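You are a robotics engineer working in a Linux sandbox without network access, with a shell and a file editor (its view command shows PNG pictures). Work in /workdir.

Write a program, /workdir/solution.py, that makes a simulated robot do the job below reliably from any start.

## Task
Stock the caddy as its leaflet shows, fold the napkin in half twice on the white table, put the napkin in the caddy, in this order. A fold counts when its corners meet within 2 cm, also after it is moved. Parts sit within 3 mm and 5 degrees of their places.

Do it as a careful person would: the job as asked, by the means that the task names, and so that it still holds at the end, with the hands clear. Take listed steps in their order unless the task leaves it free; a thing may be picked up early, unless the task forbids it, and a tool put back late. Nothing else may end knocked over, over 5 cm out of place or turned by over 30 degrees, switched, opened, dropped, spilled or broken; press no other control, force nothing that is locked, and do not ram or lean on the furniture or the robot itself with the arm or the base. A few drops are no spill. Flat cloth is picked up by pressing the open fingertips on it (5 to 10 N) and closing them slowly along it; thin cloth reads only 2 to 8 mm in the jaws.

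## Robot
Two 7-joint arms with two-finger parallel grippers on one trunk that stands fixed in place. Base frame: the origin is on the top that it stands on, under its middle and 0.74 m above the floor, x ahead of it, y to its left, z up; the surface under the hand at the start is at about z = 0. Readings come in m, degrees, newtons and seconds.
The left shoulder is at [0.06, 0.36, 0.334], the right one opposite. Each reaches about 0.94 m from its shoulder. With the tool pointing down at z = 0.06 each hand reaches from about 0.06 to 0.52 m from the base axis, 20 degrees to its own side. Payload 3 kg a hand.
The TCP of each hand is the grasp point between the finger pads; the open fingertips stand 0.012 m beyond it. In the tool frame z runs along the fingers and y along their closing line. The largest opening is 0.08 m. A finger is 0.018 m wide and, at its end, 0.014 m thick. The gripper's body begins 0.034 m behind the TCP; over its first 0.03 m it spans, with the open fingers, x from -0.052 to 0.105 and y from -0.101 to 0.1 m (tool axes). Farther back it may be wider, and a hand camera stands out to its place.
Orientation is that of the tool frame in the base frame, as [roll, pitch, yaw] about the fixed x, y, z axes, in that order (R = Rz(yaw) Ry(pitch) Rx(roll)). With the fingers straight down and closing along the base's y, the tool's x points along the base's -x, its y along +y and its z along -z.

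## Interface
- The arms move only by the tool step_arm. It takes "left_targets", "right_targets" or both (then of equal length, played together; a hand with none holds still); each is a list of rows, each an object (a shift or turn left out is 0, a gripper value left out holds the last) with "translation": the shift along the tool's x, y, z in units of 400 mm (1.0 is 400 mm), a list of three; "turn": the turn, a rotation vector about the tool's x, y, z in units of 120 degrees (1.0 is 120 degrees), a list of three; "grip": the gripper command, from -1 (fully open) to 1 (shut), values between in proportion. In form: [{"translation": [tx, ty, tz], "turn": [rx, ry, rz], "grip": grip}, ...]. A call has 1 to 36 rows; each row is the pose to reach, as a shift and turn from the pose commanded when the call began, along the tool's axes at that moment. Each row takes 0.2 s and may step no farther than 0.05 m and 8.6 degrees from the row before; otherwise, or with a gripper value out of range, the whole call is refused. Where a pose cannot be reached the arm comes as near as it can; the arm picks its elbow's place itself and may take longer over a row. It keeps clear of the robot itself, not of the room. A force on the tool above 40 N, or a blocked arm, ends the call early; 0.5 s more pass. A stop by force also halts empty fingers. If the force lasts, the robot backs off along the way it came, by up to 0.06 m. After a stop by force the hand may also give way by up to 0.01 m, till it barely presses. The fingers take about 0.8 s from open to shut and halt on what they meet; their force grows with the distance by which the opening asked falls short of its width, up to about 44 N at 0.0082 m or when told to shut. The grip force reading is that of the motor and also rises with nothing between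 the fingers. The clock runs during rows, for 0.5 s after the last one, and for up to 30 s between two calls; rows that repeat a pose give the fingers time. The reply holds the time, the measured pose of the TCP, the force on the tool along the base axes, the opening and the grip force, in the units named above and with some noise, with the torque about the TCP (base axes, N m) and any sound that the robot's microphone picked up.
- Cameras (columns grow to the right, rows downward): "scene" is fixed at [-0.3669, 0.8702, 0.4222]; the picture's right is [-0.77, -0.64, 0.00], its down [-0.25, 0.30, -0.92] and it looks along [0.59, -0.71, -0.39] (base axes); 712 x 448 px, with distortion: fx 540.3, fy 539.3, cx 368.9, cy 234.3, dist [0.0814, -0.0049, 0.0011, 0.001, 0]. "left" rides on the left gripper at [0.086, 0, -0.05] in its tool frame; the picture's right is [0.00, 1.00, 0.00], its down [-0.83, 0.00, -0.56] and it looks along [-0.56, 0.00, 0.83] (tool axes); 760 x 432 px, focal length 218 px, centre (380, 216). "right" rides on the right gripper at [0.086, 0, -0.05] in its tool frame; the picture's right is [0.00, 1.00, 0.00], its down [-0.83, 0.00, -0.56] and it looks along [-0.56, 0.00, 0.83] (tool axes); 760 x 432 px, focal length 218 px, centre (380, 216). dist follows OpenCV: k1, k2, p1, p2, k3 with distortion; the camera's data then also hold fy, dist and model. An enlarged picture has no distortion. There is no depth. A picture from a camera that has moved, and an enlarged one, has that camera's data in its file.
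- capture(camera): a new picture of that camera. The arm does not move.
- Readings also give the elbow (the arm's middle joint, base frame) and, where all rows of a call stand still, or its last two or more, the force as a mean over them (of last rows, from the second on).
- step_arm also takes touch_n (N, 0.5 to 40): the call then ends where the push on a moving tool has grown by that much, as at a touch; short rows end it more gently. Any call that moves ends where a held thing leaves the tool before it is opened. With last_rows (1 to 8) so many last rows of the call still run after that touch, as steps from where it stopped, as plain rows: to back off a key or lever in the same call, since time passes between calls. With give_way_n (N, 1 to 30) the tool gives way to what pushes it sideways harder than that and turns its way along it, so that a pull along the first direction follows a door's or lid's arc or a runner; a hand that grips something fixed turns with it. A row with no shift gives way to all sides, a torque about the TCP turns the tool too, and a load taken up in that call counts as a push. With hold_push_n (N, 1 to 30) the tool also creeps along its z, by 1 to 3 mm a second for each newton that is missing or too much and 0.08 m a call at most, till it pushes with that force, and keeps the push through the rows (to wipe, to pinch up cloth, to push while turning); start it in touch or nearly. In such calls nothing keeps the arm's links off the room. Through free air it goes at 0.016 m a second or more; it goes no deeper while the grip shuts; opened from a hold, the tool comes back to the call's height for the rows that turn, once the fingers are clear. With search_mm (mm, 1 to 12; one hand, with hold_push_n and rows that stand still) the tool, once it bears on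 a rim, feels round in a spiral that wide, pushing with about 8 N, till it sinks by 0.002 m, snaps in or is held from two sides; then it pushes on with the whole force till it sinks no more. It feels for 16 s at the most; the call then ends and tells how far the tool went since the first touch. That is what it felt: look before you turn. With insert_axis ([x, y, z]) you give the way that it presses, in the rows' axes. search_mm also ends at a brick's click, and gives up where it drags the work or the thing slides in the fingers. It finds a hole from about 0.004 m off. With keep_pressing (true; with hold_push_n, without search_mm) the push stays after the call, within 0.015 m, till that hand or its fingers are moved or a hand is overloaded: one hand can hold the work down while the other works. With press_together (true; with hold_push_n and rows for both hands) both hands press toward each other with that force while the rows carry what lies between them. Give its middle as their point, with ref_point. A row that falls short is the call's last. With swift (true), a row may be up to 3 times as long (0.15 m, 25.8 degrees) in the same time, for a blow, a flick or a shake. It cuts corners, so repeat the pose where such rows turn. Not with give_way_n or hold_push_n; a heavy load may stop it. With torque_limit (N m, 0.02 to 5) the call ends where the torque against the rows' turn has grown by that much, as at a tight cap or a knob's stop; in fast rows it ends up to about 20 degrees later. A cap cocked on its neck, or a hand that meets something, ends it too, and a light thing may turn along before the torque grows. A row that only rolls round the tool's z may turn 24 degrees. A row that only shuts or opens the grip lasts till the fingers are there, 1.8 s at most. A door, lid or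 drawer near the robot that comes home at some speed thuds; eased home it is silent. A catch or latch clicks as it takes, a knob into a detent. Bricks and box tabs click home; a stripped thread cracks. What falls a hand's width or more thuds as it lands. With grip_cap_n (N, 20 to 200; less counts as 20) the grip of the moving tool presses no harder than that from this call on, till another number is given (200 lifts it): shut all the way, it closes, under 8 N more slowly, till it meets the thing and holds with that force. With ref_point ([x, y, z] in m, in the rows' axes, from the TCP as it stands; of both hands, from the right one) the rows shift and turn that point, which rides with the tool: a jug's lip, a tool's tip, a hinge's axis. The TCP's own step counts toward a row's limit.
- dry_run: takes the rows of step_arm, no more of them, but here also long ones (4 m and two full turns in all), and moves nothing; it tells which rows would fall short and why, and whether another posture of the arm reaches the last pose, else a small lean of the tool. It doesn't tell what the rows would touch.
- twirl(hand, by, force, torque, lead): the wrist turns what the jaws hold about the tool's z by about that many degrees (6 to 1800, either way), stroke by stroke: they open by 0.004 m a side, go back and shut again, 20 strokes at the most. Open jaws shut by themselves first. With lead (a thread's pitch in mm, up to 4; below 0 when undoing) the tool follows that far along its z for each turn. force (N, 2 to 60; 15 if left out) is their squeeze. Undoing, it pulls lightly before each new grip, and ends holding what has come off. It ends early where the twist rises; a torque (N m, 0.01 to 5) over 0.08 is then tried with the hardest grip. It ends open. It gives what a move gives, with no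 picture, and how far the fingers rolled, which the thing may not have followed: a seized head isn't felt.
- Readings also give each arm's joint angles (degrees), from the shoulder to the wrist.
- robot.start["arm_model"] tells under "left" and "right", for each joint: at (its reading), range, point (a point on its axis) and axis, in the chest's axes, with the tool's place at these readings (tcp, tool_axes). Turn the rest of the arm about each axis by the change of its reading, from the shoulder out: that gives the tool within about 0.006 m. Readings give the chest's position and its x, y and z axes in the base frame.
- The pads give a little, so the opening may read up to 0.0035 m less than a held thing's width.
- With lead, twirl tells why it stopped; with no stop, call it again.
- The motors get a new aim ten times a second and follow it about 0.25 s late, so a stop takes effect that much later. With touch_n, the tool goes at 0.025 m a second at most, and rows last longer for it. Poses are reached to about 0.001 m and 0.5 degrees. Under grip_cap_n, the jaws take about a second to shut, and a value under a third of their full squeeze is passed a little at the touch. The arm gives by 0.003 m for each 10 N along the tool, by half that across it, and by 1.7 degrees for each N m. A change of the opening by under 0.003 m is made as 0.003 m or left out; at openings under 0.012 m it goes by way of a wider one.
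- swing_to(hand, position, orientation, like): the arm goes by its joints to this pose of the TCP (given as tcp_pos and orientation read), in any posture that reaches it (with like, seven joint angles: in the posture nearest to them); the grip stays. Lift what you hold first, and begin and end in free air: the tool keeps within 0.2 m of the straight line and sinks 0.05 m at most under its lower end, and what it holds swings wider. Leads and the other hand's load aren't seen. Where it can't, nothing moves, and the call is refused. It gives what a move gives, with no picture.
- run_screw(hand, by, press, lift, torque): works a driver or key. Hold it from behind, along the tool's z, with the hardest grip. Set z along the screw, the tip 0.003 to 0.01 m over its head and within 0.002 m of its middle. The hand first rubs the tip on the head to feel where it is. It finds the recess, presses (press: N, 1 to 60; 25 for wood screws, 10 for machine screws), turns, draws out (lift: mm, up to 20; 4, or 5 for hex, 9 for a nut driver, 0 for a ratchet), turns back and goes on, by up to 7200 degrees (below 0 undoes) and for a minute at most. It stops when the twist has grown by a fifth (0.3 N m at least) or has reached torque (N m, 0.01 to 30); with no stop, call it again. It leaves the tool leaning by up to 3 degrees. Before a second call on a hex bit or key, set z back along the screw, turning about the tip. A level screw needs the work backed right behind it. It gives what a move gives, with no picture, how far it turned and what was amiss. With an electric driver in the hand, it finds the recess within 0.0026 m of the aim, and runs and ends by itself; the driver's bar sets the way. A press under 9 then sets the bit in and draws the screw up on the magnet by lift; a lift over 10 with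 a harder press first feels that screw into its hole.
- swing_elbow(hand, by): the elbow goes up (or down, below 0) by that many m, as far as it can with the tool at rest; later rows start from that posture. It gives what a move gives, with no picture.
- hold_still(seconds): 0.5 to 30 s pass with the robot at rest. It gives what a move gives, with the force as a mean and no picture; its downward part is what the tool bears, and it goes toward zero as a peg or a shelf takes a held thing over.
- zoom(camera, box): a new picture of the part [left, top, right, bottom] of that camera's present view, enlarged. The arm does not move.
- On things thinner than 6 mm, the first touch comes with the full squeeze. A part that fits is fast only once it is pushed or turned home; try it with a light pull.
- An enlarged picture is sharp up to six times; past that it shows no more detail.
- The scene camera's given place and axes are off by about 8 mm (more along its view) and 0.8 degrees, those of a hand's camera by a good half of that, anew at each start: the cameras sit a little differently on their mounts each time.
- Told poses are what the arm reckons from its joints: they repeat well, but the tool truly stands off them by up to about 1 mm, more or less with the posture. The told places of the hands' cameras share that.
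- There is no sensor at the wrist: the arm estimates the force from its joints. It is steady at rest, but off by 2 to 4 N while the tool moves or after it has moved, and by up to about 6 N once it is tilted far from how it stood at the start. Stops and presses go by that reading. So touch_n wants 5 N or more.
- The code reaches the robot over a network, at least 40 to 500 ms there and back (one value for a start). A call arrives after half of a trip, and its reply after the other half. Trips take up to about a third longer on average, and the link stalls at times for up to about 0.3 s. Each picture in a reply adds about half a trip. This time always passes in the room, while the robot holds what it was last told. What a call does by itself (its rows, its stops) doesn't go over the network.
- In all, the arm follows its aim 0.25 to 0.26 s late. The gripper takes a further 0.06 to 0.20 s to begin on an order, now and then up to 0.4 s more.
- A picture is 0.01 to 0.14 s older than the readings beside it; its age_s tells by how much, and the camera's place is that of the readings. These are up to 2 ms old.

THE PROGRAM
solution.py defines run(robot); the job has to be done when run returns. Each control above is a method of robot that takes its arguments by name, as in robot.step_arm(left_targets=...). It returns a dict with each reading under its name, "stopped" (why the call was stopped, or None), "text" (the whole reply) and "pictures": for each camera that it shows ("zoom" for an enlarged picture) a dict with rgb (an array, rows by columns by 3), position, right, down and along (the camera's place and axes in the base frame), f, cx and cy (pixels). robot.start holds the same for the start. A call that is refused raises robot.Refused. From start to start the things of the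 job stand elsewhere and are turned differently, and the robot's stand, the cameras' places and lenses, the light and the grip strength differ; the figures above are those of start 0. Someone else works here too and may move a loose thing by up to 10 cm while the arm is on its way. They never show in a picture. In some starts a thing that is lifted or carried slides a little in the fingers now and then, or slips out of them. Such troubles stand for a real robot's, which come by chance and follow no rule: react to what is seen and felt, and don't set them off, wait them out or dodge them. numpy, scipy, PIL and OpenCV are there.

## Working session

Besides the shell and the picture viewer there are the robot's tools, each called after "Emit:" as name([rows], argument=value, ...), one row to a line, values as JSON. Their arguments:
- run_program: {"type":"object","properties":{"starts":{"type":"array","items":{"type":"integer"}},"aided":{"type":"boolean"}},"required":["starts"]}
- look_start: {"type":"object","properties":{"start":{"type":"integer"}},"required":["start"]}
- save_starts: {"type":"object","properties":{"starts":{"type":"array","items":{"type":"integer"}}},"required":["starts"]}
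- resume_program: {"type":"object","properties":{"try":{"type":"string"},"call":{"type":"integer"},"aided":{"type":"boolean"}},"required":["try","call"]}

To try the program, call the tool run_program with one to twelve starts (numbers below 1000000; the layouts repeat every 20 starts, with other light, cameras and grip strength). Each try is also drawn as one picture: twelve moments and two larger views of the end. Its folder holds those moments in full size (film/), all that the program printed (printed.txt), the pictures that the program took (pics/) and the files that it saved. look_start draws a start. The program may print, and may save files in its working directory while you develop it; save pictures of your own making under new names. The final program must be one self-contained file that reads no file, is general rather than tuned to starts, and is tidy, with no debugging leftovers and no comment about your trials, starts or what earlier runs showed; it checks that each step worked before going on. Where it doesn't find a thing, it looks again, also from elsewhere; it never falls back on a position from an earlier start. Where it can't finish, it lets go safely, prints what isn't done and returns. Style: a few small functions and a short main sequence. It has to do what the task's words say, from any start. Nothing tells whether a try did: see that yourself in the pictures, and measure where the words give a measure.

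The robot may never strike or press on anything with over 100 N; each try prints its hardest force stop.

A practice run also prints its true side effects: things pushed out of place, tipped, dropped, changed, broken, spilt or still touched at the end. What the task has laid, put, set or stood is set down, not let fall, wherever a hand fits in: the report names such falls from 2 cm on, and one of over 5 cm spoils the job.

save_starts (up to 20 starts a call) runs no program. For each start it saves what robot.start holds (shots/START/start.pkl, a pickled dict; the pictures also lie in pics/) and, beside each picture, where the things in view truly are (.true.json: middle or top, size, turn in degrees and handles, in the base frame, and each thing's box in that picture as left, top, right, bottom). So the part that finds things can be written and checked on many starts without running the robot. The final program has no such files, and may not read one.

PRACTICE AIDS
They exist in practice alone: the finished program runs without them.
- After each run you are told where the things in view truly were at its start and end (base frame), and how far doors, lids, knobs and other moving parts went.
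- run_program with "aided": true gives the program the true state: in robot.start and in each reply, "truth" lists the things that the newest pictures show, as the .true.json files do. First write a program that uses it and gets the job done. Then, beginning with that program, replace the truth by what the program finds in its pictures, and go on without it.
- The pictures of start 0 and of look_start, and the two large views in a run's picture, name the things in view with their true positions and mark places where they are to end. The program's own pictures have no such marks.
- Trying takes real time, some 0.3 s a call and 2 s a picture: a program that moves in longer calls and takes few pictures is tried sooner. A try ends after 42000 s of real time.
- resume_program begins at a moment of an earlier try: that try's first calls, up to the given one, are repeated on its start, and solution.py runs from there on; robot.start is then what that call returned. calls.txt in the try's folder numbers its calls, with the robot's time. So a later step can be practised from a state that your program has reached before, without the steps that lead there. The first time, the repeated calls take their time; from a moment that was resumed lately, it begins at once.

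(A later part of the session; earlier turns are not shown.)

Emit:
run_program(starts=[78,79,80,81,82,83,84,85,86,87,88,89], aided=true)

```text
start 78: the program ran to its end; ended at 370 s after 195 calls; force stops 0; side effects: none; picture: runs/109_start78/film.png
truly, at the start (base frame, m): white salt shaker middle [0.402, -0.447, 0.04], turned 90.0 degrees; black pepper shaker middle [0.402, -0.52, 0.04], turned 90.0 degrees; hot sauce bottle middle [0.402, -0.593, 0.064], turned -90.0 degrees; honey pot middle [0.328, -0.56, 0.031], turned 90.0 degrees; honey pot lid middle [0.328, -0.48, 0.021], turned 90.0 degrees; steel shaker cap middle [0.254, -0.447, 0.014], turned 90.0 degrees; steel shaker cap middle [0.254, -0.52, 0.014], turned 90.0 degrees; black sauce cap middle [0.254, -0.593, 0.015], turned 90.0 degrees; napkin middle [0.411, -0.239, 0.024], its own corners [[0.364, -0.354, 0.004], [0.411, -0.261, 0.001], [0.502, -0.132, 0.001], [0.342, -0.228, 0.006]], 22% lying open; white table top [0.365, -0.085, 0.0], turned -90.0 degrees; caddy top [0.328, -0.52, 0.006], turned -90.0 degrees; wooden table caddy middle [0.357, -0.52, 0.011], turned -90.0 degrees; leaflet middle [0.641, 0.237, 0.133], turned -93.0 degrees
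truly, at the end (base frame, m): white salt shaker middle [0.476, -0.431, 0.04], turned 90.0 degrees; black pepper shaker middle [0.478, -0.489, 0.04], turned 90.0 degrees; hot sauce bottle middle [0.381, -0.612, 0.025], turned 102.0 degrees; honey pot middle [0.325, -0.559, 0.031], turned 90.0 degrees; honey pot lid middle [0.328, -0.479, 0.021], turned 90.0 degrees; steel shaker cap middle [0.254, -0.447, 0.014], turned 90.0 degrees; steel shaker cap middle [0.254, -0.52, 0.014], turned 90.0 degrees; black sauce cap middle [0.254, -0.593, 0.015], turned 90.0 degrees; napkin middle [0.411, -0.239, 0.024], its own corners [[0.364, -0.354, 0.004], [0.411, -0.261, 0.001], [0.502, -0.132, 0.001], [0.342, -0.228, 0.006]], 22% lying open; caddy top [0.328, -0.519, 0.006], turned -90.0 degrees; wooden table caddy middle [0.357, -0.519, 0.011], turned -90.0 degrees; blue shorts middle [0.334, 0.352, 0.04], its own corners (two of the hem, then the upper outer ends) [[0.391, 0.168, 0.034], [0.407, 0.186, 0.042], [0.487, 0.3, 0.033], [0.487, 0.289, 0.042]], the middle of its top edge [0.495, 0.48, 0.048], 33% lying open; folded beige shorts middle [0.346, 0.325, 0.024], turned -89.0 degrees; folded grey shorts middle [0.338, 0.322, 0.008], turned -91.0 degrees; leaflet middle [0.641, 0.237, 0.133], turned -93.0 degrees

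start 79: the program ran to its end; ended at 841 s after 411 calls; force stops 0; side effects: none; picture: runs/109_start79/film.png
truly, at the start (base frame, m): white salt shaker middle [0.402, -0.447, 0.04], turned 90.0 degrees; black pepper shaker middle [0.402, -0.52, 0.04], turned 90.0 degrees; hot sauce bottle middle [0.402, -0.593, 0.064], turned -90.0 degrees; honey pot middle [0.328, -0.56, 0.031], turned 90.0 degrees; honey pot lid middle [0.328, -0.48, 0.021], turned 90.0 degrees; steel shaker cap middle [0.254, -0.447, 0.014], turned 90.0 degrees; steel shaker cap middle [0.254, -0.52, 0.014], turned 90.0 degrees; black sauce cap middle [0.254, -0.593, 0.015], turned 90.0 degrees; napkin middle [0.411, -0.239, 0.024], its own corners [[0.364, -0.354, 0.004], [0.411, -0.261, 0.001], [0.502, -0.132, 0.001], [0.342, -0.228, 0.006]], 22% lying open; white table top [0.365, -0.085, 0.0], turned -90.0 degrees; caddy top [0.328, -0.52, 0.006], turned -90.0 degrees; wooden table caddy middle [0.357, -0.52, 0.011], turned -90.0 degrees; leaflet middle [0.654, 0.254, 0.133], turned -98.0 degrees
truly, at the end (base frame, m): white salt shaker middle [0.478, -0.434, 0.04], turned 90.0 degrees; black pepper shaker middle [0.479, -0.49, 0.04], turned 91.0 degrees; hot sauce bottle middle [0.478, -0.549, 0.064], turned -90.0 degrees; honey pot middle [0.478, -0.606, 0.031], turned 89.0 degrees; honey pot lid middle [0.478, -0.606, 0.065], turned 90.0 degrees; steel shaker cap middle [0.478, -0.434, 0.072], turned 90.0 degrees; steel shaker cap middle [0.479, -0.49, 0.072], turned 90.0 degrees; black sauce cap middle [0.478, -0.549, 0.115], turned 90.0 degrees; napkin middle [0.316, -0.519, 0.009], its own corners [[0.382, -0.425, 0.008], [0.378, -0.43,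 0.014], [0.387, -0.436, 0.017], [0.383, -0.429, 0.007]], 26% lying open; white table top [0.365, -0.085, 0.0], turned -90.0 degrees; caddy top [0.329, -0.52, 0.006], turned -90.0 degrees; wooden table caddy middle [0.358, -0.52, 0.011], turned -90.0 degrees; blue shorts middle [0.334, 0.352, 0.04], its own corners (two of the hem, then the upper outer ends) [[0.391, 0.168, 0.034], [0.407, 0.186, 0.042], [0.487, 0.3, 0.033], [0.487, 0.289, 0.042]], the middle of its top edge [0.495, 0.48, 0.048], 33% lying open; folded beige shorts middle [0.346, 0.325, 0.024], turned -89.0 degrees; folded grey shorts middle [0.338, 0.322, 0.008], turned -91.0 degrees; leaflet middle [0.654, 0.254, 0.133], turned -98.0 degrees

start 80: the program ran to its end; ended at 1072 s after 544 calls; force stops 0; side effects: none; picture: runs/109_start80/film.png
truly, at the start (base frame, m): white salt shaker middle [0.402, -0.447, 0.04], turned 90.0 degrees; black pepper shaker middle [0.402, -0.52, 0.04], turned 90.0 degrees; hot sauce bottle middle [0.402, -0.593, 0.064], turned -90.0 degrees; honey pot middle [0.328, -0.56, 0.031], turned 90.0 degrees; honey pot lid middle [0.328, -0.48, 0.021], turned 90.0 degrees; steel shaker cap middle [0.254, -0.447, 0.014], turned 90.0 degrees; steel shaker cap middle [0.254, -0.52, 0.014], turned 90.0 degrees; black sauce cap middle [0.254, -0.593, 0.015], turned 90.0 degrees; napkin middle [0.411, -0.239, 0.024], its own corners [[0.364, -0.354, 0.004], [0.411, -0.261, 0.001], [0.502, -0.132, 0.001], [0.342, -0.228, 0.006]], 22% lying open; white table top [0.365, -0.085, 0.0], turned -90.0 degrees; caddy top [0.328, -0.52, 0.006], turned -90.0 degrees; wooden table caddy middle [0.357, -0.52, 0.011], turned -90.0 degrees; leaflet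 middle [0.659, 0.196, 0.133], turned -97.0 degrees
truly, at the end (base frame, m): white salt shaker middle [0.478, -0.432, 0.04], turned 91.0 degrees; black pepper shaker middle [0.478, -0.491, 0.04], turned 91.0 degrees; hot sauce bottle middle [0.478, -0.548, 0.064], turned -91.0 degrees; honey pot middle [0.478, -0.606, 0.031], turned 90.0 degrees; honey pot lid middle [0.478, -0.606, 0.065], turned 90.0 degrees; steel shaker cap middle [0.478, -0.432, 0.072], turned 90.0 degrees; steel shaker cap middle [0.478, -0.491, 0.072], turned 89.0 degrees; black sauce cap middle [0.478, -0.548, 0.115], turned 90.0 degrees; napkin middle [0.313, -0.516, 0.009], its own corners [[0.376, -0.42, 0.008], [0.374, -0.43, 0.022], [0.372, -0.429, 0.022], [0.377, -0.423, 0.007]], 26% lying open; white table top [0.365, -0.085, 0.0], turned -90.0 degrees; caddy top [0.329, -0.52, 0.006], turned -90.0 degrees; wooden table caddy middle [0.358, -0.52, 0.011], turned -90.0 degrees; blue shorts middle [0.334, 0.352, 0.04], its own corners (two of the hem, then the upper outer ends) [[0.391, 0.168, 0.034], [0.407, 0.186, 0.042], [0.487, 0.3, 0.033], [0.487, 0.289, 0.042]], the middle of its top edge [0.495, 0.48, 0.048], 33% lying open; folded beige shorts middle [0.346, 0.325, 0.024], turned -89.0 degrees; folded grey shorts middle [0.338, 0.322, 0.008], turned -91.0 degrees; leaflet middle [0.659, 0.196, 0.133], turned -97.0 degrees

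start 81: the program ran to its end; ended at 1101 s after 499 calls; force stops 0; side effects: tc napkin is still touched; picture: runs/109_start81/film.png
truly, at the start (base frame, m): white salt shaker middle [0.402, -0.447, 0.04], turned 90.0 degrees; black pepper shaker middle [0.402, -0.52, 0.04], turned 90.0 degrees; hot sauce bottle middle [0.402, -0.593, 0.064], turned -90.0 degrees; honey pot middle [0.328, -0.56, 0.031], turned 90.0 degrees; honey pot lid middle [0.328, -0.48, 0.021], turned 90.0 degrees; steel shaker cap middle [0.254, -0.447, 0.014], turned 90.0 degrees; steel shaker cap middle [0.254, -0.52, 0.014], turned 90.0 degrees; black sauce cap middle [0.254, -0.593, 0.015], turned 90.0 degrees; napkin middle [0.411, -0.239, 0.024], its own corners [[0.364, -0.354, 0.004], [0.411, -0.261, 0.001], [0.502, -0.132, 0.001], [0.342, -0.228, 0.006]], 22% lying open; white table top [0.365, -0.085, 0.0], turned -90.0 degrees; caddy top [0.328, -0.52, 0.006], turned -90.0 degrees; wooden table caddy middle [0.357, -0.52, 0.011], turned -90.0 degrees; leaflet middle [0.632, 0.268, 0.133], turned -95.0 degrees
truly, at the end (base frame, m): white salt shaker middle [0.478, -0.433, 0.04], turned 90.0 degrees; black pepper shaker middle [0.478, -0.491, 0.04], turned 91.0 degrees; hot sauce bottle middle [0.479, -0.549, 0.064], turned -89.0 degrees; steel shaker cap middle [0.478, -0.433, 0.072], turned 90.0 degrees; steel shaker cap middle [0.478, -0.491, 0.072], turned 90.0 degrees; napkin middle [0.349, 0.019, 0.023], its own corners [[0.302, 0.179, 0.045], [0.315, 0.146, 0.069], [0.465, -0.059, 0.012], [0.473, -0.068, 0.001]], 32% lying open; white table top [0.365, -0.085, 0.0], turned -90.0 degrees; caddy top [0.329, -0.52, 0.006], turned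 -90.0 degrees; folded beige shorts middle [0.346, 0.325, 0.024], turned -89.0 degrees; blue shorts middle [0.334, 0.352, 0.04], its own corners (two of the hem, then the upper outer ends) [[0.391, 0.168, 0.034], [0.407, 0.186, 0.042], [0.487, 0.3, 0.033], [0.487, 0.289, 0.042]], the middle of its top edge [0.495, 0.48, 0.048], 33% lying open; folded grey shorts middle [0.338, 0.322, 0.008], turned -91.0 degrees; leaflet middle [0.632, 0.268, 0.133], turned -95.0 degrees; red jar lid middle [0.296, 0.593, 0.011], turned 90.0 degrees; green jar lid middle [0.374, 0.593, 0.011], turned 90.0 degrees; blue jar lid middle [0.218, 0.593, 0.011], turned 90.0 degrees

start 82: the program ran to its end; ended at 584 s after 289 calls; force stops 0; side effects: none; picture: runs/109_start82/film.png
truly, at the start (base frame, m): white salt shaker middle [0.402, -0.447, 0.04], turned 90.0 degrees; black pepper shaker middle [0.402, -0.52, 0.04], turned 90.0 degrees; hot sauce bottle middle [0.402, -0.593, 0.064], turned -90.0 degrees; honey pot middle [0.328, -0.56, 0.031], turned 90.0 degrees; honey pot lid middle [0.328, -0.48, 0.021], turned 90.0 degrees; steel shaker cap middle [0.254, -0.447, 0.014], turned 90.0 degrees; steel shaker cap middle [0.254, -0.52, 0.014], turned 90.0 degrees; black sauce cap middle [0.254, -0.593, 0.015], turned 90.0 degrees; napkin middle [0.411, -0.239, 0.024], its own corners [[0.364, -0.354, 0.004], [0.411, -0.261, 0.001], [0.502, -0.132, 0.001], [0.342, -0.228, 0.006]], 22% lying open; white table top [0.365, -0.085, 0.0], turned -90.0 degrees; caddy top [0.328, -0.52, 0.006], turned -90.0 degrees; leaflet middle [0.632, 0.228, 0.133], turned -94.0 degrees; wooden table caddy middle [0.357, -0.52, 0.011], turned -90.0 degrees
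truly, at the end (base frame, m): white salt shaker middle [0.479, -0.433, 0.04], turned 90.0 degrees; black pepper shaker middle [0.479, -0.492, 0.04], turned 91.0 degrees; hot sauce bottle middle [0.479, -0.55, 0.064], turned -90.0 degrees; honey pot middle [0.479, -0.607, 0.031], turned 90.0 degrees; honey pot lid middle [0.48, -0.606, 0.065], turned 90.0 degrees; steel shaker cap middle [0.479, -0.433, 0.072], turned 90.0 degrees; steel shaker cap middle [0.479, -0.492, 0.072], turned 90.0 degrees; black sauce cap middle [0.479, -0.55, 0.115], turned 90.0 degrees; napkin middle [0.314, -0.522, 0.01], its own corners [[0.373, -0.438, 0.009], [0.37, -0.432, 0.009], [0.376, -0.42, 0.009], [0.377, -0.43, 0.007]], 26% lying open; white table top [0.365, -0.085, 0.0], turned -90.0 degrees; caddy top [0.329, -0.52, 0.006], turned -90.0 degrees; wooden table caddy middle [0.358, -0.52, 0.011], turned -90.0 degrees; blue shorts middle [0.334, 0.352, 0.04], its own corners (two of the hem, then the upper outer ends) [[0.391, 0.168, 0.034], [0.407, 0.186, 0.042], [0.487, 0.3, 0.033], [0.487, 0.289, 0.042]], the middle of its top edge [0.495, 0.48, 0.048], 33% lying open; folded beige shorts middle [0.346, 0.325, 0.024], turned -89.0 degrees; folded grey shorts middle [0.338, 0.322, 0.008], turned -91.0 degrees; leaflet middle [0.632, 0.228, 0.133], turned -94.0 degrees

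start 83: the program ran to its end; ended at 871 s after 436 calls; force stops 0; side effects: none; picture: runs/109_start83/film.png
truly, at the start (base frame, m): white salt shaker middle [0.402, -0.447, 0.04], turned 90.0 degrees; black pepper shaker middle [0.402, -0.52, 0.04], turned 90.0 degrees; hot sauce bottle middle [0.402, -0.593, 0.064], turned -90.0 degrees; honey pot middle [0.328, -0.56, 0.031], turned 90.0 degrees; honey pot lid middle [0.328, -0.48, 0.021], turned 90.0 degrees; steel shaker cap middle [0.254, -0.447, 0.014], turned 90.0 degrees; steel shaker cap middle [0.254, -0.52, 0.014], turned 90.0 degrees; black sauce cap middle [0.254, -0.593, 0.015], turned 90.0 degrees; napkin middle [0.411, -0.239, 0.024], its own corners [[0.363, -0.354, 0.004], [0.411, -0.261, 0.001], [0.502, -0.132, 0.001], [0.342, -0.228, 0.006]], 22% lying open; white table top [0.365, -0.085, 0.0], turned -90.0 degrees; caddy top [0.328, -0.52, 0.006], turned -90.0 degrees; wooden table caddy middle [0.357, -0.52, 0.011], turned -90.0 degrees; leaflet middle [0.643, 0.222, 0.133], turned -90.0 degrees
truly, at the end (base frame, m): white salt shaker middle [0.478, -0.433, 0.04], turned 89.0 degrees; black pepper shaker middle [0.478, -0.49, 0.04], turned 90.0 degrees; hot sauce bottle middle [0.477, -0.549, 0.064], turned -90.0 degrees; honey pot middle [0.477, -0.606, 0.031], turned 90.0 degrees; honey pot lid middle [0.477, -0.606, 0.065], turned 90.0 degrees; steel shaker cap middle [0.478, -0.433, 0.072], turned 90.0 degrees; steel shaker cap middle [0.478, -0.49, 0.072], turned 90.0 degrees; black sauce cap middle [0.477, -0.549, 0.115], turned 90.0 degrees; napkin middle [0.312, -0.511, 0.009], its own corners [[0.377, -0.417, 0.008], [0.376, -0.419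, 0.007], [0.373, -0.425, 0.018], [0.37, -0.421, 0.02]], 26% lying open; white table top [0.365, -0.085, 0.0], turned -90.0 degrees; caddy top [0.328, -0.52, 0.006], turned -90.0 degrees; wooden table caddy middle [0.357, -0.52, 0.011], turned -90.0 degrees; blue shorts middle [0.334, 0.352, 0.04], its own corners (two of the hem, then the upper outer ends) [[0.391, 0.168, 0.034], [0.407, 0.186, 0.042], [0.487, 0.3, 0.033], [0.487, 0.289, 0.042]], the middle of its top edge [0.495, 0.479, 0.048], 33% lying open; folded beige shorts middle [0.346, 0.325, 0.024], turned -89.0 degrees; folded grey shorts middle [0.338, 0.322, 0.008], turned -91.0 degrees; leaflet middle [0.643, 0.222, 0.133], turned -90.0 degrees

start 84: the program ran to its end; ended at 548 s after 315 calls; force stops 0; side effects: none; picture: runs/109_start84/film.png
truly, at the start (base frame, m): white salt shaker middle [0.402, -0.447, 0.04], turned 90.0 degrees; black pepper shaker middle [0.402, -0.52, 0.04], turned 90.0 degrees; hot sauce bottle middle [0.402, -0.593, 0.064], turned -90.0 degrees; honey pot middle [0.328, -0.56, 0.031], turned 90.0 degrees; honey pot lid middle [0.328, -0.48, 0.021], turned 90.0 degrees; steel shaker cap middle [0.254, -0.447, 0.014], turned 90.0 degrees; steel shaker cap middle [0.254, -0.52, 0.014], turned 90.0 degrees; black sauce cap middle [0.254, -0.593, 0.015], turned 90.0 degrees; napkin middle [0.411, -0.239, 0.024], its own corners [[0.364, -0.354, 0.004], [0.411, -0.261, 0.001], [0.502, -0.132, 0.001], [0.342, -0.228, 0.006]], 22% lying open; white table top [0.365, -0.085, 0.0], turned -90.0 degrees; caddy top [0.328, -0.52, 0.006], turned -90.0 degrees; wooden table caddy middle [0.357, -0.52, 0.011], turned -90.0 degrees; leaflet middle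 [0.649, 0.197, 0.133], turned -92.0 degrees
truly, at the end (base frame, m): white salt shaker middle [0.477, -0.433, 0.04], turned 91.0 degrees; black pepper shaker middle [0.478, -0.491, 0.04], turned 90.0 degrees; hot sauce bottle middle [0.478, -0.549, 0.064], turned -90.0 degrees; honey pot middle [0.478, -0.606, 0.031], turned 90.0 degrees; honey pot lid middle [0.479, -0.607, 0.065], turned 90.0 degrees; steel shaker cap middle [0.477, -0.433, 0.072], turned 90.0 degrees; steel shaker cap middle [0.478, -0.491, 0.072], turned 89.0 degrees; black sauce cap middle [0.478, -0.549, 0.115], turned 90.0 degrees; napkin middle [0.322, -0.524, 0.011], its own corners [[0.392, -0.445, 0.022], [0.385, -0.443, 0.023], [0.391, -0.433, 0.013], [0.392, -0.436, 0.011]], 25% lying open; white table top [0.365, -0.085, 0.0], turned -90.0 degrees; caddy top [0.328, -0.52, 0.006], turned -90.0 degrees; wooden table caddy middle [0.357, -0.52, 0.011], turned -90.0 degrees; blue shorts middle [0.334, 0.352, 0.04], its own corners (two of the hem, then the upper outer ends) [[0.391, 0.168, 0.034], [0.407, 0.186, 0.042], [0.487, 0.3, 0.033], [0.487, 0.289, 0.042]], the middle of its top edge [0.495, 0.48, 0.048], 33% lying open; folded beige shorts middle [0.346, 0.325, 0.024], turned -89.0 degrees; folded grey shorts middle [0.338, 0.322, 0.008], turned -91.0 degrees; leaflet middle [0.649, 0.197, 0.133], turned -92.0 degrees

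start 85: the program ran to its end; ended at 1102 s after 528 calls; force stops 0; side effects: tc napkin is still touched; picture: runs/109_start85/film.png
truly, at the start (base frame, m): white salt shaker middle [0.402, -0.447, 0.04], turned 90.0 degrees; black pepper shaker middle [0.402, -0.52, 0.04], turned 90.0 degrees; hot sauce bottle middle [0.402, -0.593, 0.064], turned -90.0 degrees; honey pot middle [0.328, -0.56, 0.031], turned 90.0 degrees; honey pot lid middle [0.328, -0.48, 0.021], turned 90.0 degrees; steel shaker cap middle [0.254, -0.447, 0.014], turned 90.0 degrees; steel shaker cap middle [0.254, -0.52, 0.014], turned 90.0 degrees; black sauce cap middle [0.254, -0.593, 0.015], turned 90.0 degrees; napkin middle [0.411, -0.239, 0.024], its own corners [[0.364, -0.354, 0.004], [0.411, -0.261, 0.001], [0.502, -0.132, 0.001], [0.342, -0.228, 0.006]], 22% lying open; white table top [0.365, -0.085, 0.0], turned -90.0 degrees; caddy top [0.328, -0.52, 0.006], turned -90.0 degrees; wooden table caddy middle [0.357, -0.52, 0.011], turned -90.0 degrees; leaflet middle [0.651, 0.173, 0.133], turned -89.0 degrees
truly, at the end (base frame, m): white salt shaker middle [0.477, -0.433, 0.04], turned 89.0 degrees; black pepper shaker middle [0.479, -0.491, 0.04], turned 90.0 degrees; hot sauce bottle middle [0.478, -0.549, 0.064], turned -90.0 degrees; honey pot middle [0.478, -0.607, 0.031], turned 90.0 degrees; honey pot lid middle [0.478, -0.608, 0.065], turned 90.0 degrees; steel shaker cap middle [0.477, -0.433, 0.072], turned 90.0 degrees; steel shaker cap middle [0.479, -0.491, 0.072], turned 90.0 degrees; black sauce cap middle [0.478, -0.549, 0.115], turned 90.0 degrees; napkin middle [0.461, -0.08, 0.258], its own corners [[0.449, -0.163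, 0.18], [0.345, 0.015, 0.327], [0.419, -0.063, 0.084], [0.508, -0.175, 0.23]], 19% lying open; white table top [0.365, -0.085, 0.0], turned -90.0 degrees; caddy top [0.329, -0.52, 0.006], turned -90.0 degrees; leaflet middle [0.651, 0.173, 0.133], turned -89.0 degrees

start 86: the program ran to its end; ended at 549 s after 290 calls; force stops 0; side effects: none; picture: runs/109_start86/film.png
truly, at the start (base frame, m): white salt shaker middle [0.402, -0.447, 0.04], turned 90.0 degrees; black pepper shaker middle [0.402, -0.52, 0.04], turned 90.0 degrees; hot sauce bottle middle [0.402, -0.593, 0.064], turned -90.0 degrees; honey pot middle [0.328, -0.56, 0.031], turned 90.0 degrees; honey pot lid middle [0.328, -0.48, 0.021], turned 90.0 degrees; steel shaker cap middle [0.254, -0.447, 0.014], turned 90.0 degrees; steel shaker cap middle [0.254, -0.52, 0.014], turned 90.0 degrees; black sauce cap middle [0.254, -0.593, 0.015], turned 90.0 degrees; napkin middle [0.411, -0.239, 0.024], its own corners [[0.364, -0.354, 0.004], [0.411, -0.261, 0.001], [0.502, -0.132, 0.001], [0.342, -0.228, 0.006]], 22% lying open; white table top [0.365, -0.085, 0.0], turned -90.0 degrees; caddy top [0.328, -0.52, 0.006], turned -90.0 degrees; wooden table caddy middle [0.357, -0.52, 0.011], turned -90.0 degrees; leaflet middle [0.67, 0.295, 0.133], turned -87.0 degrees
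truly, at the end (base frame, m): white salt shaker middle [0.478, -0.433, 0.04], turned 91.0 degrees; black pepper shaker middle [0.478, -0.49, 0.04], turned 90.0 degrees; hot sauce bottle middle [0.477, -0.549, 0.064], turned -91.0 degrees; honey pot middle [0.477, -0.607, 0.031], turned 90.0 degrees; honey pot lid middle [0.476, -0.607, 0.065], turned 90.0 degrees; steel shaker cap middle [0.478, -0.433, 0.072], turned 90.0 degrees; steel shaker cap middle [0.478, -0.49, 0.072], turned 90.0 degrees; black sauce cap middle [0.477, -0.549, 0.115], turned 89.0 degrees; napkin middle [0.315, -0.518, 0.01], its own corners [[0.375, -0.436, 0.018], [0.371, -0.427, 0.015], [0.382, -0.422, 0.009], [0.381, -0.426, 0.007]], 26% lying open; white table top [0.365, -0.085, 0.0], turned -90.0 degrees; caddy top [0.328, -0.52, 0.006], turned -90.0 degrees; wooden table caddy middle [0.357, -0.52, 0.011], turned -90.0 degrees; blue shorts middle [0.334, 0.352, 0.04], its own corners (two of the hem, then the upper outer ends) [[0.391, 0.168, 0.034], [0.407, 0.186, 0.042], [0.487, 0.3, 0.033], [0.487, 0.289, 0.042]], the middle of its top edge [0.495, 0.48, 0.048], 33% lying open; folded beige shorts middle [0.346, 0.325, 0.024], turned -89.0 degrees; folded grey shorts middle [0.338, 0.322, 0.008], turned -91.0 degrees; leaflet middle [0.67, 0.295, 0.133], turned -87.0 degrees

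start 87: the program ran to its end; ended at 1102 s after 574 calls; force stops 0; side effects: tc napkin is still touched; picture: runs/109_start87/film.png
truly, at the start (base frame, m): white salt shaker middle [0.402, -0.447, 0.04], turned 90.0 degrees; black pepper shaker middle [0.402, -0.52, 0.04], turned 90.0 degrees; hot sauce bottle middle [0.402, -0.593, 0.064], turned -90.0 degrees; honey pot middle [0.328, -0.56, 0.031], turned 90.0 degrees; honey pot lid middle [0.328, -0.48, 0.021], turned 90.0 degrees; steel shaker cap middle [0.254, -0.447, 0.014], turned 90.0 degrees; black sauce cap middle [0.254, -0.593, 0.015], turned 90.0 degrees; napkin middle [0.411, -0.239, 0.024], its own corners [[0.364, -0.354, 0.004], [0.411, -0.261, 0.001], [0.502, -0.132, 0.001], [0.342, -0.228, 0.006]], 22% lying open; white table top [0.365, -0.085, 0.0], turned -90.0 degrees; caddy top [0.328, -0.52, 0.006], turned -90.0 degrees; wooden table caddy middle [0.357, -0.52, 0.011], turned -90.0 degrees; leaflet middle [0.639, 0.263, 0.133], turned -93.0 degrees
truly, at the end (base frame, m): white salt shaker middle [0.478, -0.432, 0.04], turned 90.0 degrees; black pepper shaker middle [0.478, -0.49, 0.04], turned 90.0 degrees; hot sauce bottle middle [0.478, -0.548, 0.064], turned -90.0 degrees; honey pot middle [0.478, -0.607, 0.031], turned 90.0 degrees; honey pot lid middle [0.477, -0.607, 0.065], turned 90.0 degrees; steel shaker cap middle [0.478, -0.432, 0.072], turned 90.0 degrees; steel shaker cap middle [0.478, -0.49, 0.072], turned 87.0 degrees; black sauce cap middle [0.478, -0.548, 0.115], turned 90.0 degrees; napkin middle [0.334, -0.004, 0.015], its own corners [[0.294, -0.112, 0.013], [0.249, 0.036, 0.001], [0.303, 0.185, 0.065], [0.418, 0.038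, 0.002]], 38% lying open; white table top [0.365, -0.085, 0.0], turned -90.0 degrees; caddy top [0.328, -0.52, 0.006], turned -90.0 degrees; folded beige shorts middle [0.346, 0.325, 0.024], turned -89.0 degrees; blue shorts middle [0.334, 0.352, 0.04], its own corners (two of the hem, then the upper outer ends) [[0.391, 0.168, 0.034], [0.407, 0.186, 0.042], [0.487, 0.3, 0.033], [0.487, 0.289, 0.042]], the middle of its top edge [0.495, 0.48, 0.048], 33% lying open; folded grey shorts middle [0.338, 0.322, 0.008], turned -91.0 degrees; leaflet middle [0.639, 0.263, 0.133], turned -93.0 degrees; red jar lid middle [0.296, 0.593, 0.011], turned 90.0 degrees

start 88: the program ran to its end; ended at 849 s after 423 calls; force stops 0; side effects: none; picture: runs/109_start88/film.png
truly, at the start (base frame, m): white salt shaker middle [0.402, -0.447, 0.04], turned 90.0 degrees; black pepper shaker middle [0.402, -0.52, 0.04], turned 90.0 degrees; hot sauce bottle middle [0.402, -0.593, 0.064], turned -90.0 degrees; honey pot middle [0.328, -0.56, 0.031], turned 90.0 degrees; honey pot lid middle [0.328, -0.48, 0.021], turned 90.0 degrees; steel shaker cap middle [0.254, -0.447, 0.014], turned 90.0 degrees; steel shaker cap middle [0.254, -0.52, 0.014], turned 90.0 degrees; black sauce cap middle [0.254, -0.593, 0.015], turned 90.0 degrees; napkin middle [0.411, -0.239, 0.024], its own corners [[0.364, -0.354, 0.004], [0.411, -0.261, 0.001], [0.502, -0.132, 0.001], [0.342, -0.228, 0.006]], 22% lying open; white table top [0.365, -0.085, 0.0], turned -90.0 degrees; caddy top [0.328, -0.52, 0.006], turned -90.0 degrees; wooden table caddy middle [0.357, -0.52, 0.011], turned -90.0 degrees; leaflet middle [0.66, 0.186, 0.133], turned -88.0 degrees
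truly, at the end (base frame, m): white salt shaker middle [0.478, -0.432, 0.04], turned 92.0 degrees; black pepper shaker middle [0.478, -0.49, 0.04], turned 90.0 degrees; hot sauce bottle middle [0.478, -0.549, 0.064], turned -90.0 degrees; honey pot middle [0.477, -0.606, 0.031], turned 90.0 degrees; honey pot lid middle [0.477, -0.606, 0.065], turned 90.0 degrees; steel shaker cap middle [0.478, -0.432, 0.072], turned 90.0 degrees; steel shaker cap middle [0.478, -0.49, 0.072], turned 86.0 degrees; black sauce cap middle [0.478, -0.549, 0.115], turned 90.0 degrees; napkin middle [0.319, -0.524, 0.01], its own corners [[0.385, -0.446, 0.021], [0.384, -0.439, 0.011], [0.39, -0.434, 0.012], [0.391, -0.438, 0.01]], 26% lying open; white table top [0.365, -0.085, 0.0], turned -90.0 degrees; caddy top [0.328, -0.52, 0.006], turned -90.0 degrees; wooden table caddy middle [0.357, -0.52, 0.011], turned -90.0 degrees; blue shorts middle [0.334, 0.352, 0.04], its own corners (two of the hem, then the upper outer ends) [[0.391, 0.168, 0.034], [0.407, 0.186, 0.042], [0.487, 0.3, 0.033], [0.487, 0.289, 0.042]], the middle of its top edge [0.495, 0.48, 0.048], 33% lying open; folded beige shorts middle [0.346, 0.325, 0.024], turned -89.0 degrees; folded grey shorts middle [0.338, 0.322, 0.008], turned -91.0 degrees; leaflet middle [0.66, 0.186, 0.133], turned -88.0 degrees

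start 89: the program ran to its end; ended at 275 s after 135 calls; force stops 0; side effects: none; picture: runs/109_start89/film.png
truly, at the start (base frame, m): white salt shaker middle [0.402, -0.447, 0.04], turned 90.0 degrees; black pepper shaker middle [0.402, -0.52, 0.04], turned 90.0 degrees; hot sauce bottle middle [0.402, -0.593, 0.064], turned -90.0 degrees; honey pot middle [0.328, -0.56, 0.031], turned 90.0 degrees; honey pot lid middle [0.328, -0.48, 0.021], turned 90.0 degrees; steel shaker cap middle [0.254, -0.447, 0.014], turned 90.0 degrees; steel shaker cap middle [0.254, -0.52, 0.014], turned 90.0 degrees; black sauce cap middle [0.254, -0.593, 0.015], turned 90.0 degrees; napkin middle [0.411, -0.239, 0.024], its own corners [[0.364, -0.354, 0.004], [0.411, -0.261, 0.001], [0.502, -0.132, 0.001], [0.342, -0.228, 0.006]], 22% lying open; white table top [0.365, -0.085, 0.0], turned -90.0 degrees; caddy top [0.328, -0.52, 0.006], turned -90.0 degrees; wooden table caddy middle [0.357, -0.52, 0.011], turned -90.0 degrees; leaflet middle [0.626, 0.28, 0.133], turned -89.0 degrees
truly, at the end (base frame, m): white salt shaker middle [0.477, -0.433, 0.04], turned 94.0 degrees; black pepper shaker middle [0.402, -0.52, 0.04], turned 90.0 degrees; hot sauce bottle middle [0.402, -0.593, 0.064], turned -90.0 degrees; honey pot middle [0.328, -0.56, 0.031], turned 90.0 degrees; honey pot lid middle [0.328, -0.48, 0.021], turned 90.0 degrees; steel shaker cap middle [0.254, -0.447, 0.014], turned 90.0 degrees; steel shaker cap middle [0.254, -0.52, 0.014], turned 90.0 degrees; black sauce cap middle [0.254, -0.593, 0.015], turned 90.0 degrees; napkin middle [0.411, -0.239, 0.024], its own corners [[0.364, -0.354, 0.004], [0.411, -0.261, 0.001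], [0.502, -0.132, 0.001], [0.342, -0.228, 0.006]], 22% lying open; white table top [0.365, -0.085, 0.0], turned -90.0 degrees; caddy top [0.328, -0.52, 0.006], turned -90.0 degrees; wooden table caddy middle [0.357, -0.52, 0.011], turned -90.0 degrees; blue shorts middle [0.334, 0.352, 0.04], its own corners (two of the hem, then the upper outer ends) [[0.391, 0.168, 0.034], [0.407, 0.186, 0.042], [0.487, 0.3, 0.033], [0.487, 0.289, 0.042]], the middle of its top edge [0.495, 0.48, 0.048], 33% lying open; folded beige shorts middle [0.346, 0.325, 0.024], turned -89.0 degrees; folded grey shorts middle [0.338, 0.322, 0.008], turned -91.0 degrees; leaflet middle [0.626, 0.28, 0.133], turned -89.0 degrees
```

```bash
cd /workdir
for s in 78 89; do echo "=== $s"; cut -c1-220 runs/109_start$s/printed.txt | head -70; done
```

```text
=== 78
     search 0.35/0.13     search 0.30/0.11     search 0.24/0.01     search 0.36/0.10     search 0.36/0.11     search 0.68/0.56     search 0.56/0.20     search 0.57/0.13salt shaker 18.9
     sighted [0.1 0.3] 0.48/0.48
     sighted [ 0.2 -0.6] 0.48/0.48
     lowered [0 0] -0.3
     sighted [0.2 1.2] 0.49/0.49
pepper shaker 48.7
     sighted [0.4 0.8] 0.48/0.48
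     sighted [-0.1 -0.1] 0.45/0.45
     lowered [0 0] -0.6
     sighted [0.6 0.2] 0.49/0.49
sauce bottle 74.3
     sighted [0.8 0.3] 0.51/0.51
     sighted [0.6 0.5] 0.28/0.28
TROUBLE a move ended early: stopped in row 8 (right hand): the held thing left the tool; the commanded pose is now the measured one
     search 0.08/0.06     search 0.00/0.00     search 0.15/0.13     search 0.56/0.15     search 0.57/0.14     search 0.66/0.65     search 0.65/0.30     search 0.61/0.15sauce bottle 121.2
     sighted [ 1.3 -0.6] 0.50/0.50
     sighted [4.4 1.3] 0.08/0.12
TROUBLE something is not where it should stand
     search 0.16/0.15     search 0.56/0.13     search 0.57/0.14     search 0.69/0.66     search 0.66/0.31     search 0.59/0.15sauce bottle 177.0
     sighted [ 1.2 -0.8] 0.49/0.49
     sighted [-2.7 -2. ] 0.14/0.29
TROUBLE something is not where it should stand
     search 0.08/0.06     search 0.00/0.00     search 0.15/0.14     search 0.56/0.16     search 0.61/0.13     search 0.69/0.64     search 0.64/0.30     search 0.62/0.14sauce bottle 231.1
     sighted [ 1.3 -0.6] 0.52/0.52
     sighted [4.2 1.2] 0.03/0.12
TROUBLE something is not where it should stand
     search 0.14/0.14     search 0.54/0.15     search 0.63/0.14     search 0.70/0.65     search 0.65/0.30     search 0.62/0.16sauce bottle 285.0
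     sighted [ 1.1 -0.8] 0.49/0.49
     sighted [-0.5 -3.7] 0.03/0.12
TROUBLE something is not where it should stand
     search 0.08/0.07     search 0.00/0.00     search 0.15/0.11     search 0.54/0.15     search 0.56/0.12     search 0.69/0.68     search 0.68/0.29     search 0.58/0.13sauce bottle 342.9
     sighted [ 1.5 -0.5] 0.49/0.49
     sighted [3.4 3.5] 0.10/0.16
TROUBLE something is not where it should stand
Not done: the caddy is not fully stocked, and the napkin is neither folded nor put in, because something is not where it should stand.
real 477.7481167316437 05:53:55
.
.
.
                                                                                                                                                                                                                            
=== 89
     search 0.32/0.15     search 0.33/0.16     search 0.25/0.07     search 0.42/0.17     search 0.37/0.11     search 0.42/0.37     search 0.37/0.19     search 0.39/0.10salt shaker 19.7
     sighted [0.6 1.1] 0.47/0.47
     sighted [0.5 0.2] 0.45/0.45
TROUBLE the salt shaker slid in the fingers
     search 0.13/0.13     search 0.36/0.13     search 0.21/0.01     search 0.55/0.10     search 0.43/0.11     search 0.58/0.58     search 0.58/0.19     search 0.54/0.10salt shaker 59.4
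     sighted [0.4 0.2] 0.30/0.30
     sighted [-1.2  4.4] 0.13/0.28
TROUBLE something is not where it should stand
     search 0.24/0.22     search 0.39/0.21     search 0.31/0.14     search 0.57/0.16     search 0.62/0.14     search 0.64/0.58     search 0.58/0.25     search 0.60/0.14salt shaker 104.3
     sighted [0.3 0.3] 0.24/0.31
     sighted [-3.4  2.9] 0.19/0.39
TROUBLE something is not where it should stand
     search 0.14/0.13     search 0.39/0.11     search 0.24/0.01     search 0.54/0.10     search 0.44/0.12     search 0.60/0.59     search 0.59/0.18     search 0.58/0.11salt shaker 156.2
     sighted [0.4 0. ] 0.23/0.28
     sighted [ 4.5 -0.3] 0.13/0.18
TROUBLE something is not where it should stand
     search 0.23/0.22     search 0.39/0.21     search 0.31/0.14     search 0.56/0.16     search 0.64/0.13     search 0.64/0.62     search 0.62/0.28     search 0.59/0.13salt shaker 206.5
     sighted [0.1 0.5] 0.26/0.32
     sighted [-4.4  0.8] 0.00/0.41
TROUBLE something is not where it should stand
     search 0.14/0.14     search 0.38/0.12     search 0.20/0.01     search 0.53/0.11     search 0.46/0.11     search 0.61/0.60     search 0.60/0.20     search 0.57/0.10salt shaker 251.4
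     sighted [0.3 0.7] 0.26/0.28
     sighted [3.1 2.4] 0.19/0.23
TROUBLE the salt shaker is not between the fingers
Not done: the caddy is not fully stocked, and the napkin is neither folded nor put in, because the salt shaker is not between the fingers.
real 359.2480070590973 05:51:58
.
.
.
                                                                                                                                                                                                                            
```

```bash
cd /workdir && for s in 79 80 81 82 83 84 85 86 87 88; do echo "=== $s"; grep -E "MOUNT|shape|GAPS (fold1|fold2|TRAY)|TROUBLE|hang1|TIME" runs/109_start$s/printed.txt | cut -c1-130; done
```

```text
=== 79
MOUNT [0.00072, 0.00194, -0.00796, 0.00956, 0.00394, 0.00136] 263.7
TROUBLE the napkin cannot be handled where it lies
TROUBLE the napkin is not between the fingers
TROUBLE the napkin cannot be handled where it lies
   shape [290, 322, 297, 333] [2, 4, 3, 1] 5 dg -11
   T hang1 [[24, 141], [32, -182], [19, -196], [19, 134]] z [33 34 34 31] open 0.08 top 0.199
   GAPS fold1 {'03': 4, '12': 9}
   shape [161, 332, 165, 334] [1, 4, 3, 2] 5 dg 4
   GAPS fold1 {'03': 5, '12': 10}
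   shape [162, 334, 163, 325] [1, 7, 4, 3] 6 dg 5
   GAPS fold2 {'01': 5, '02': 13, '03': 5, '12': 7, '13': 5, '23': 12}
   shape [165, 165, 165, 166] [1, 1, 2, 2] 6 dg 8
   shape [167, 169, 166, 163] [1, 2, 3, 1] 4 dg 5
   GAPS TRAY {'01': 8, '02': 15, '03': 4, '12': 11, '13': 8, '23': 12}
   shape [152, 169, 171, 163] [5, 3, 3, 12] 12 dg 5
TIME 840.2
=== 80
MOUNT [-0.00078, -0.00056, 0.00126, -0.0085, -0.00169, -0.00095] 224.1
   shape [277, 307, 298, 327] [8, 20, 2, 3] 16 dg -17
TROUBLE the napkin cannot be handled where it lies
TROUBLE the napkin cannot be handled where it lies
TROUBLE the napkin cannot be handled where it lies
TROUBLE the napkin cannot be handled where it lies
TROUBLE the napkin cannot be handled where it lies
   shape [230, 335, 281, 301] [10, 4, 12, 1] 18 dg -8
   shape [279, 321, 288, 334] [1, 16, 4, 2] 13 dg 3
   shape [291, 338, 270, 319] [2, 9, 3, 0] 15 dg -5
   shape [296, 328, 291, 333] [5, 15, 3, 1] 11 dg -11
   T hang1 [[37, 141], [21, -178], [18, -192], [27, 134]] z [34 43 38 30] open 0.09 top 0.201
   GAPS fold1 {'03': 6, '12': 14}
   shape [164, 334, 164, 337] [2, 10, 4, 1] 8 dg -2
   GAPS fold1 {'03': 5, '12': 14}
   shape [165, 335, 164, 328] [1, 13, 6, 3] 10 dg -2
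   GAPS fold2 {'01': 15, '02': 9, '03': 5, '12': 9, '13': 14, '23': 10}
   shape [172, 169, 165, 163] [1, 3, 4, 3] 4 dg 2
   shape [170, 169, 167, 165] [1, 3, 3, 4] 5 dg 5
   GAPS TRAY {'01': 17, '02': 17, '03': 3, '12': 2, '13': 16, '23': 16}
   shape [159, 156, 173, 167] [5, 3, 2, 14] 12 dg 17
TIME 1072.2
=== 81
MOUNT [-0.00033, 0.00012, -0.01042, 0.00429, 0.00321, 0.00149] 267.1
TROUBLE the napkin cannot be handled where it lies
TROUBLE the napkin cannot be handled where it lies
TROUBLE the napkin cannot be handled where it lies
TROUBLE the napkin cannot be handled where it lies
TROUBLE the napkin cannot be handled where it lies
TROUBLE the napkin cannot be handled where it lies
TROUBLE the napkin cannot be handled where it lies
TROUBLE the napkin is not between the fingers
TROUBLE the napkin cannot be handled where it lies
=== 82
MOUNT [0.00425, -0.00082, -0.00065, 0.00034, -0.00374, -0.00215] 260.4
   shape [231, 336, 263, 308] [5, 5, 7, 2] 31 dg 26
   shape [291, 323, 296, 334] [0, 4, 1, 2] 7 dg -16
   T hang1 [[13, -191], [35, -177], [27, 150], [16, 138]] z [35 33 31 31] open 0.08 top 0.198
   GAPS fold1 {'01': 14, '23': 12}
   shape [159, 338, 164, 336] [1, 2, 2, 3] 9 dg -3
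   GAPS fold1 {'01': 14, '23': 13}
   shape [162, 341, 162, 326] [3, 4, 4, 6] 9 dg -2
   GAPS fold2 {'01': 5, '02': 10, '03': 3, '12': 9, '13': 6, '23': 12}
   shape [161, 163, 167, 170] [7, 3, 4, 6] 6 dg 6
   shape [162, 164, 168, 171] [6, 4, 4, 7] 6 dg 9
   GAPS TRAY {'01': 6, '02': 18, '03': 9, '12': 13, '13': 7, '23': 10}
   shape [163, 166, 164, 153] [6, 5, 4, 1] 6 dg 2
TIME 583.1
=== 83
MOUNT [0.00268, -0.00296, 0.00406, -0.00078, 0.00076, 0.00073] 257.8
TROUBLE the napkin cannot be handled where it lies
TROUBLE the napkin cannot be handled where it lies
TROUBLE the napkin cannot be handled where it lies
TROUBLE the napkin cannot be handled where it lies
   shape [300, 309, 275, 294] [5, 2, 2, 2] 36 dg -28
   shape [297, 315, 295, 292] [3, 4, 6, 2] 35 dg -2
   shape [262, 334, 260, 327] [2, 1, 2, 4] 7 dg -10
   shape [253, 331, 240, 332] [1, 4, 2, 3] 9 dg 0
   shape [298, 331, 298, 333] [3, 4, 4, 2] 6 dg -8
   T hang1 [[18, 139], [11, 134], [10, -191], [14, -187]] z [32 33 34 39] open 0.07 top 0.198
   GAPS fold1 {'01': 6, '23': 7}
   shape [166, 337, 165, 337] [2, 8, 4, 2] 6 dg 0
   GAPS fold1 {'01': 6, '23': 5}
   shape [168, 338, 165, 330] [2, 11, 4, 2] 8 dg 2
   GAPS fold2 {'01': 5, '02': 13, '03': 14, '12': 13, '13': 14, '23': 2}
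   shape [172, 167, 166, 167] [3, 4, 3, 1] 4 dg 2
   shape [171, 169, 167, 168] [3, 4, 3, 2] 5 dg 3
   GAPS TRAY {'01': 2, '02': 13, '03': 14, '12': 12, '13': 14, '23': 5}
   shape [162, 168, 171, 164] [3, 4, 3, 4] 7 dg 5
TIME 870.2
=== 84
MOUNT [0.00538, 0.00205, -0.00198, 0.00337, -0.00501, -0.00075] 241.4
   shape [295, 324, 257, 269] [14, 11, 13, 3] 59 dg -11
   shape [294, 325, 294, 329] [0, 4, 3, 1] 9 dg -7
   T hang1 [[11, -187], [16, -178], [43, 148], [29, 139]] z [35 38 32 31] open 0.09 top 0.198
   GAPS fold1 {'01': 8, '23': 7}
   shape [163, 334, 165, 334] [1, 1, 1, 1] 7 dg -1
   GAPS fold1 {'01': 8, '23': 7}
   shape [163, 335, 164, 327] [2, 3, 0, 2] 7 dg -1
   GAPS fold2 {'01': 3, '02': 16, '03': 14, '12': 14, '13': 13, '23': 7}
   shape [165, 168, 172, 168] [10, 2, 2, 7] 8 dg 6
   shape [165, 170, 174, 170] [11, 3, 0, 9] 10 dg 7
   GAPS TRAY {'01': 7, '02': 15, '03': 14, '12': 15, '13': 15, '23': 3}
   shape [157, 160, 168, 154] [5, 1, 7, 3] 7 dg -11
TIME 547.4
=== 85
MOUNT [-0.00618, -0.00326, -0.00589, 0.00492, -0.00453, -0.00279] 251.2
TROUBLE the napkin cannot be handled where it lies
   shape [287, 269, 229, 321] [4, 10, 14, 3] 24 dg 33
   shape [243, 301, 301, 334] [7, 2, 1, 4] 12 dg 9
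   shape [287, 328, 296, 330] [1, 7, 3, 1] 9 dg -5
   T hang1 [[12, 131], [16, 138], [30, -181], [16, -194]] z [35 38 37 48] open 0.1 top 0.198
   GAPS fold1 {'01': 7, '23': 17}
   shape [147, 331, 166, 332] [1, 5, 5, 1] 8 dg 3
TROUBLE the napkin does not lie straight
   shape [294, 334, 299, 313] [2, 7, 7, 22] 21 dg -10
   shape [301, 311, 289, 338] [3, 6, 17, 1] 13 dg 11
=== 86
MOUNT [0.00421, 0.0022, -0.00087, -0.00099, -0.00287, -0.00142] 254.5
   shape [303, 332, 265, 285] [6, 3, 16, 12] 44 dg -35
   shape [298, 332, 295, 329] [0, 4, 3, 3] 8 dg -9
   T hang1 [[15, -189], [28, -185], [27, 147], [25, 140]] z [34 33 32 32] open 0.08 top 0.199
   GAPS fold1 {'01': 4, '23': 8}
   shape [165, 333, 167, 337] [1, 2, 2, 1] 9 dg 0
   GAPS fold1 {'01': 4, '23': 7}
   shape [164, 335, 166, 328] [0, 4, 5, 3] 8 dg 0
   GAPS fold2 {'01': 11, '02': 21, '03': 18, '12': 10, '13': 10, '23': 7}
   shape [163, 169, 169, 170] [9, 2, 3, 4] 7 dg 3
   shape [163, 171, 169, 170] [9, 3, 3, 4] 8 dg 3
   GAPS TRAY {'01': 10, '02': 18, '03': 16, '12': 13, '13': 12, '23': 4}
   shape [158, 165, 165, 156] [4, 3, 5, 1] 6 dg 0
TIME 548.4
=== 87
MOUNT [-0.00812, 0.00299, -0.00158, 0.00643, -0.00344, -0.00299] 231.7
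   shape [565, 337, 554, 1159] [41, 26, 30, 570] 139 dg 98
TROUBLE the napkin is not between the fingers
TROUBLE a move ended early: stopped in row 13 (right hand): the held thing left the tool; the commanded pose is now the measured o
TROUBLE the napkin cannot be handled where it lies
TROUBLE the napkin cannot be handled where it lies
TROUBLE the napkin cannot be handled where it lies
TROUBLE the napkin cannot be handled where it lies
   shape [530, 410, 366, 421] [5, 19, 64, 38] 124 dg -9
   shape [534, 324, 400, 337] [6, 42, 2, 61] 124 dg 67
TROUBLE swing_to was refused: it found no way there; nothing moved
TROUBLE a move ended early: out of reach
TROUBLE the napkin cannot be handled where it lies
TROUBLE the napkin cannot be handled where it lies
TROUBLE the napkin is not between the fingers
TROUBLE the napkin cannot be handled where it lies
TROUBLE the napkin would not lie open
=== 88
MOUNT [0.00204, -0.00053, -0.00029, 0.00034, -0.00505, 0.00014] 260.3
   shape [303, 331, 289, 271] [24, 5, 13, 1] 51 dg -21
   shape [300, 330, 293, 329] [0, 5, 1, 1] 7 dg -1
   T hang1 [[20, -191], [32, -190], [22, 142], [21, 138]] z [32 33 32 32] open 0.08 top 0.199
   GAPS fold1 {'01': 3, '23': 5}
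   shape [167, 331, 166, 337] [0, 3, 0, 0] 9 dg 2
   GAPS fold1 {'01': 4, '23': 5}
   shape [166, 332, 165, 329] [1, 5, 2, 1] 9 dg 3
TROUBLE the napkin is not between the fingers
   shape [279, 300, 271, 304] [11, 0, 16, 1] 24 dg -27
   shape [236, 315, 277, 320] [4, 20, 3, 3] 17 dg 15
   shape [271, 330, 283, 321] [1, 18, 9, 2] 15 dg 6
   shape [295, 327, 298, 331] [2, 2, 5, 1] 5 dg -15
   T hang1 [[3, -181], [32, -186], [24, 145], [24, 135]] z [42 34 35 42] open 0.09 top 0.2
   GAPS fold1 {'01': 8, '23': 7}
   shape [165, 337, 164, 336] [2, 5, 2, 2] 11 dg -8
   GAPS fold1 {'01': 7, '23': 6}
   shape [166, 341, 163, 328] [1, 8, 5, 4] 10 dg -8
   GAPS fold2 {'01': 15, '02': 18, '03': 16, '12': 6, '13': 3, '23': 7}
   shape [164, 168, 169, 173] [9, 3, 5, 6] 8 dg 6
   shape [163, 169, 168, 175] [8, 4, 2, 7] 7 dg 10
   GAPS TRAY {'01': 12, '02': 15, '03': 14, '12': 7, '13': 7, '23': 4}
   shape [163, 161, 161, 157] [2, 5, 2, 3] 5 dg -3
TIME 848.7
```

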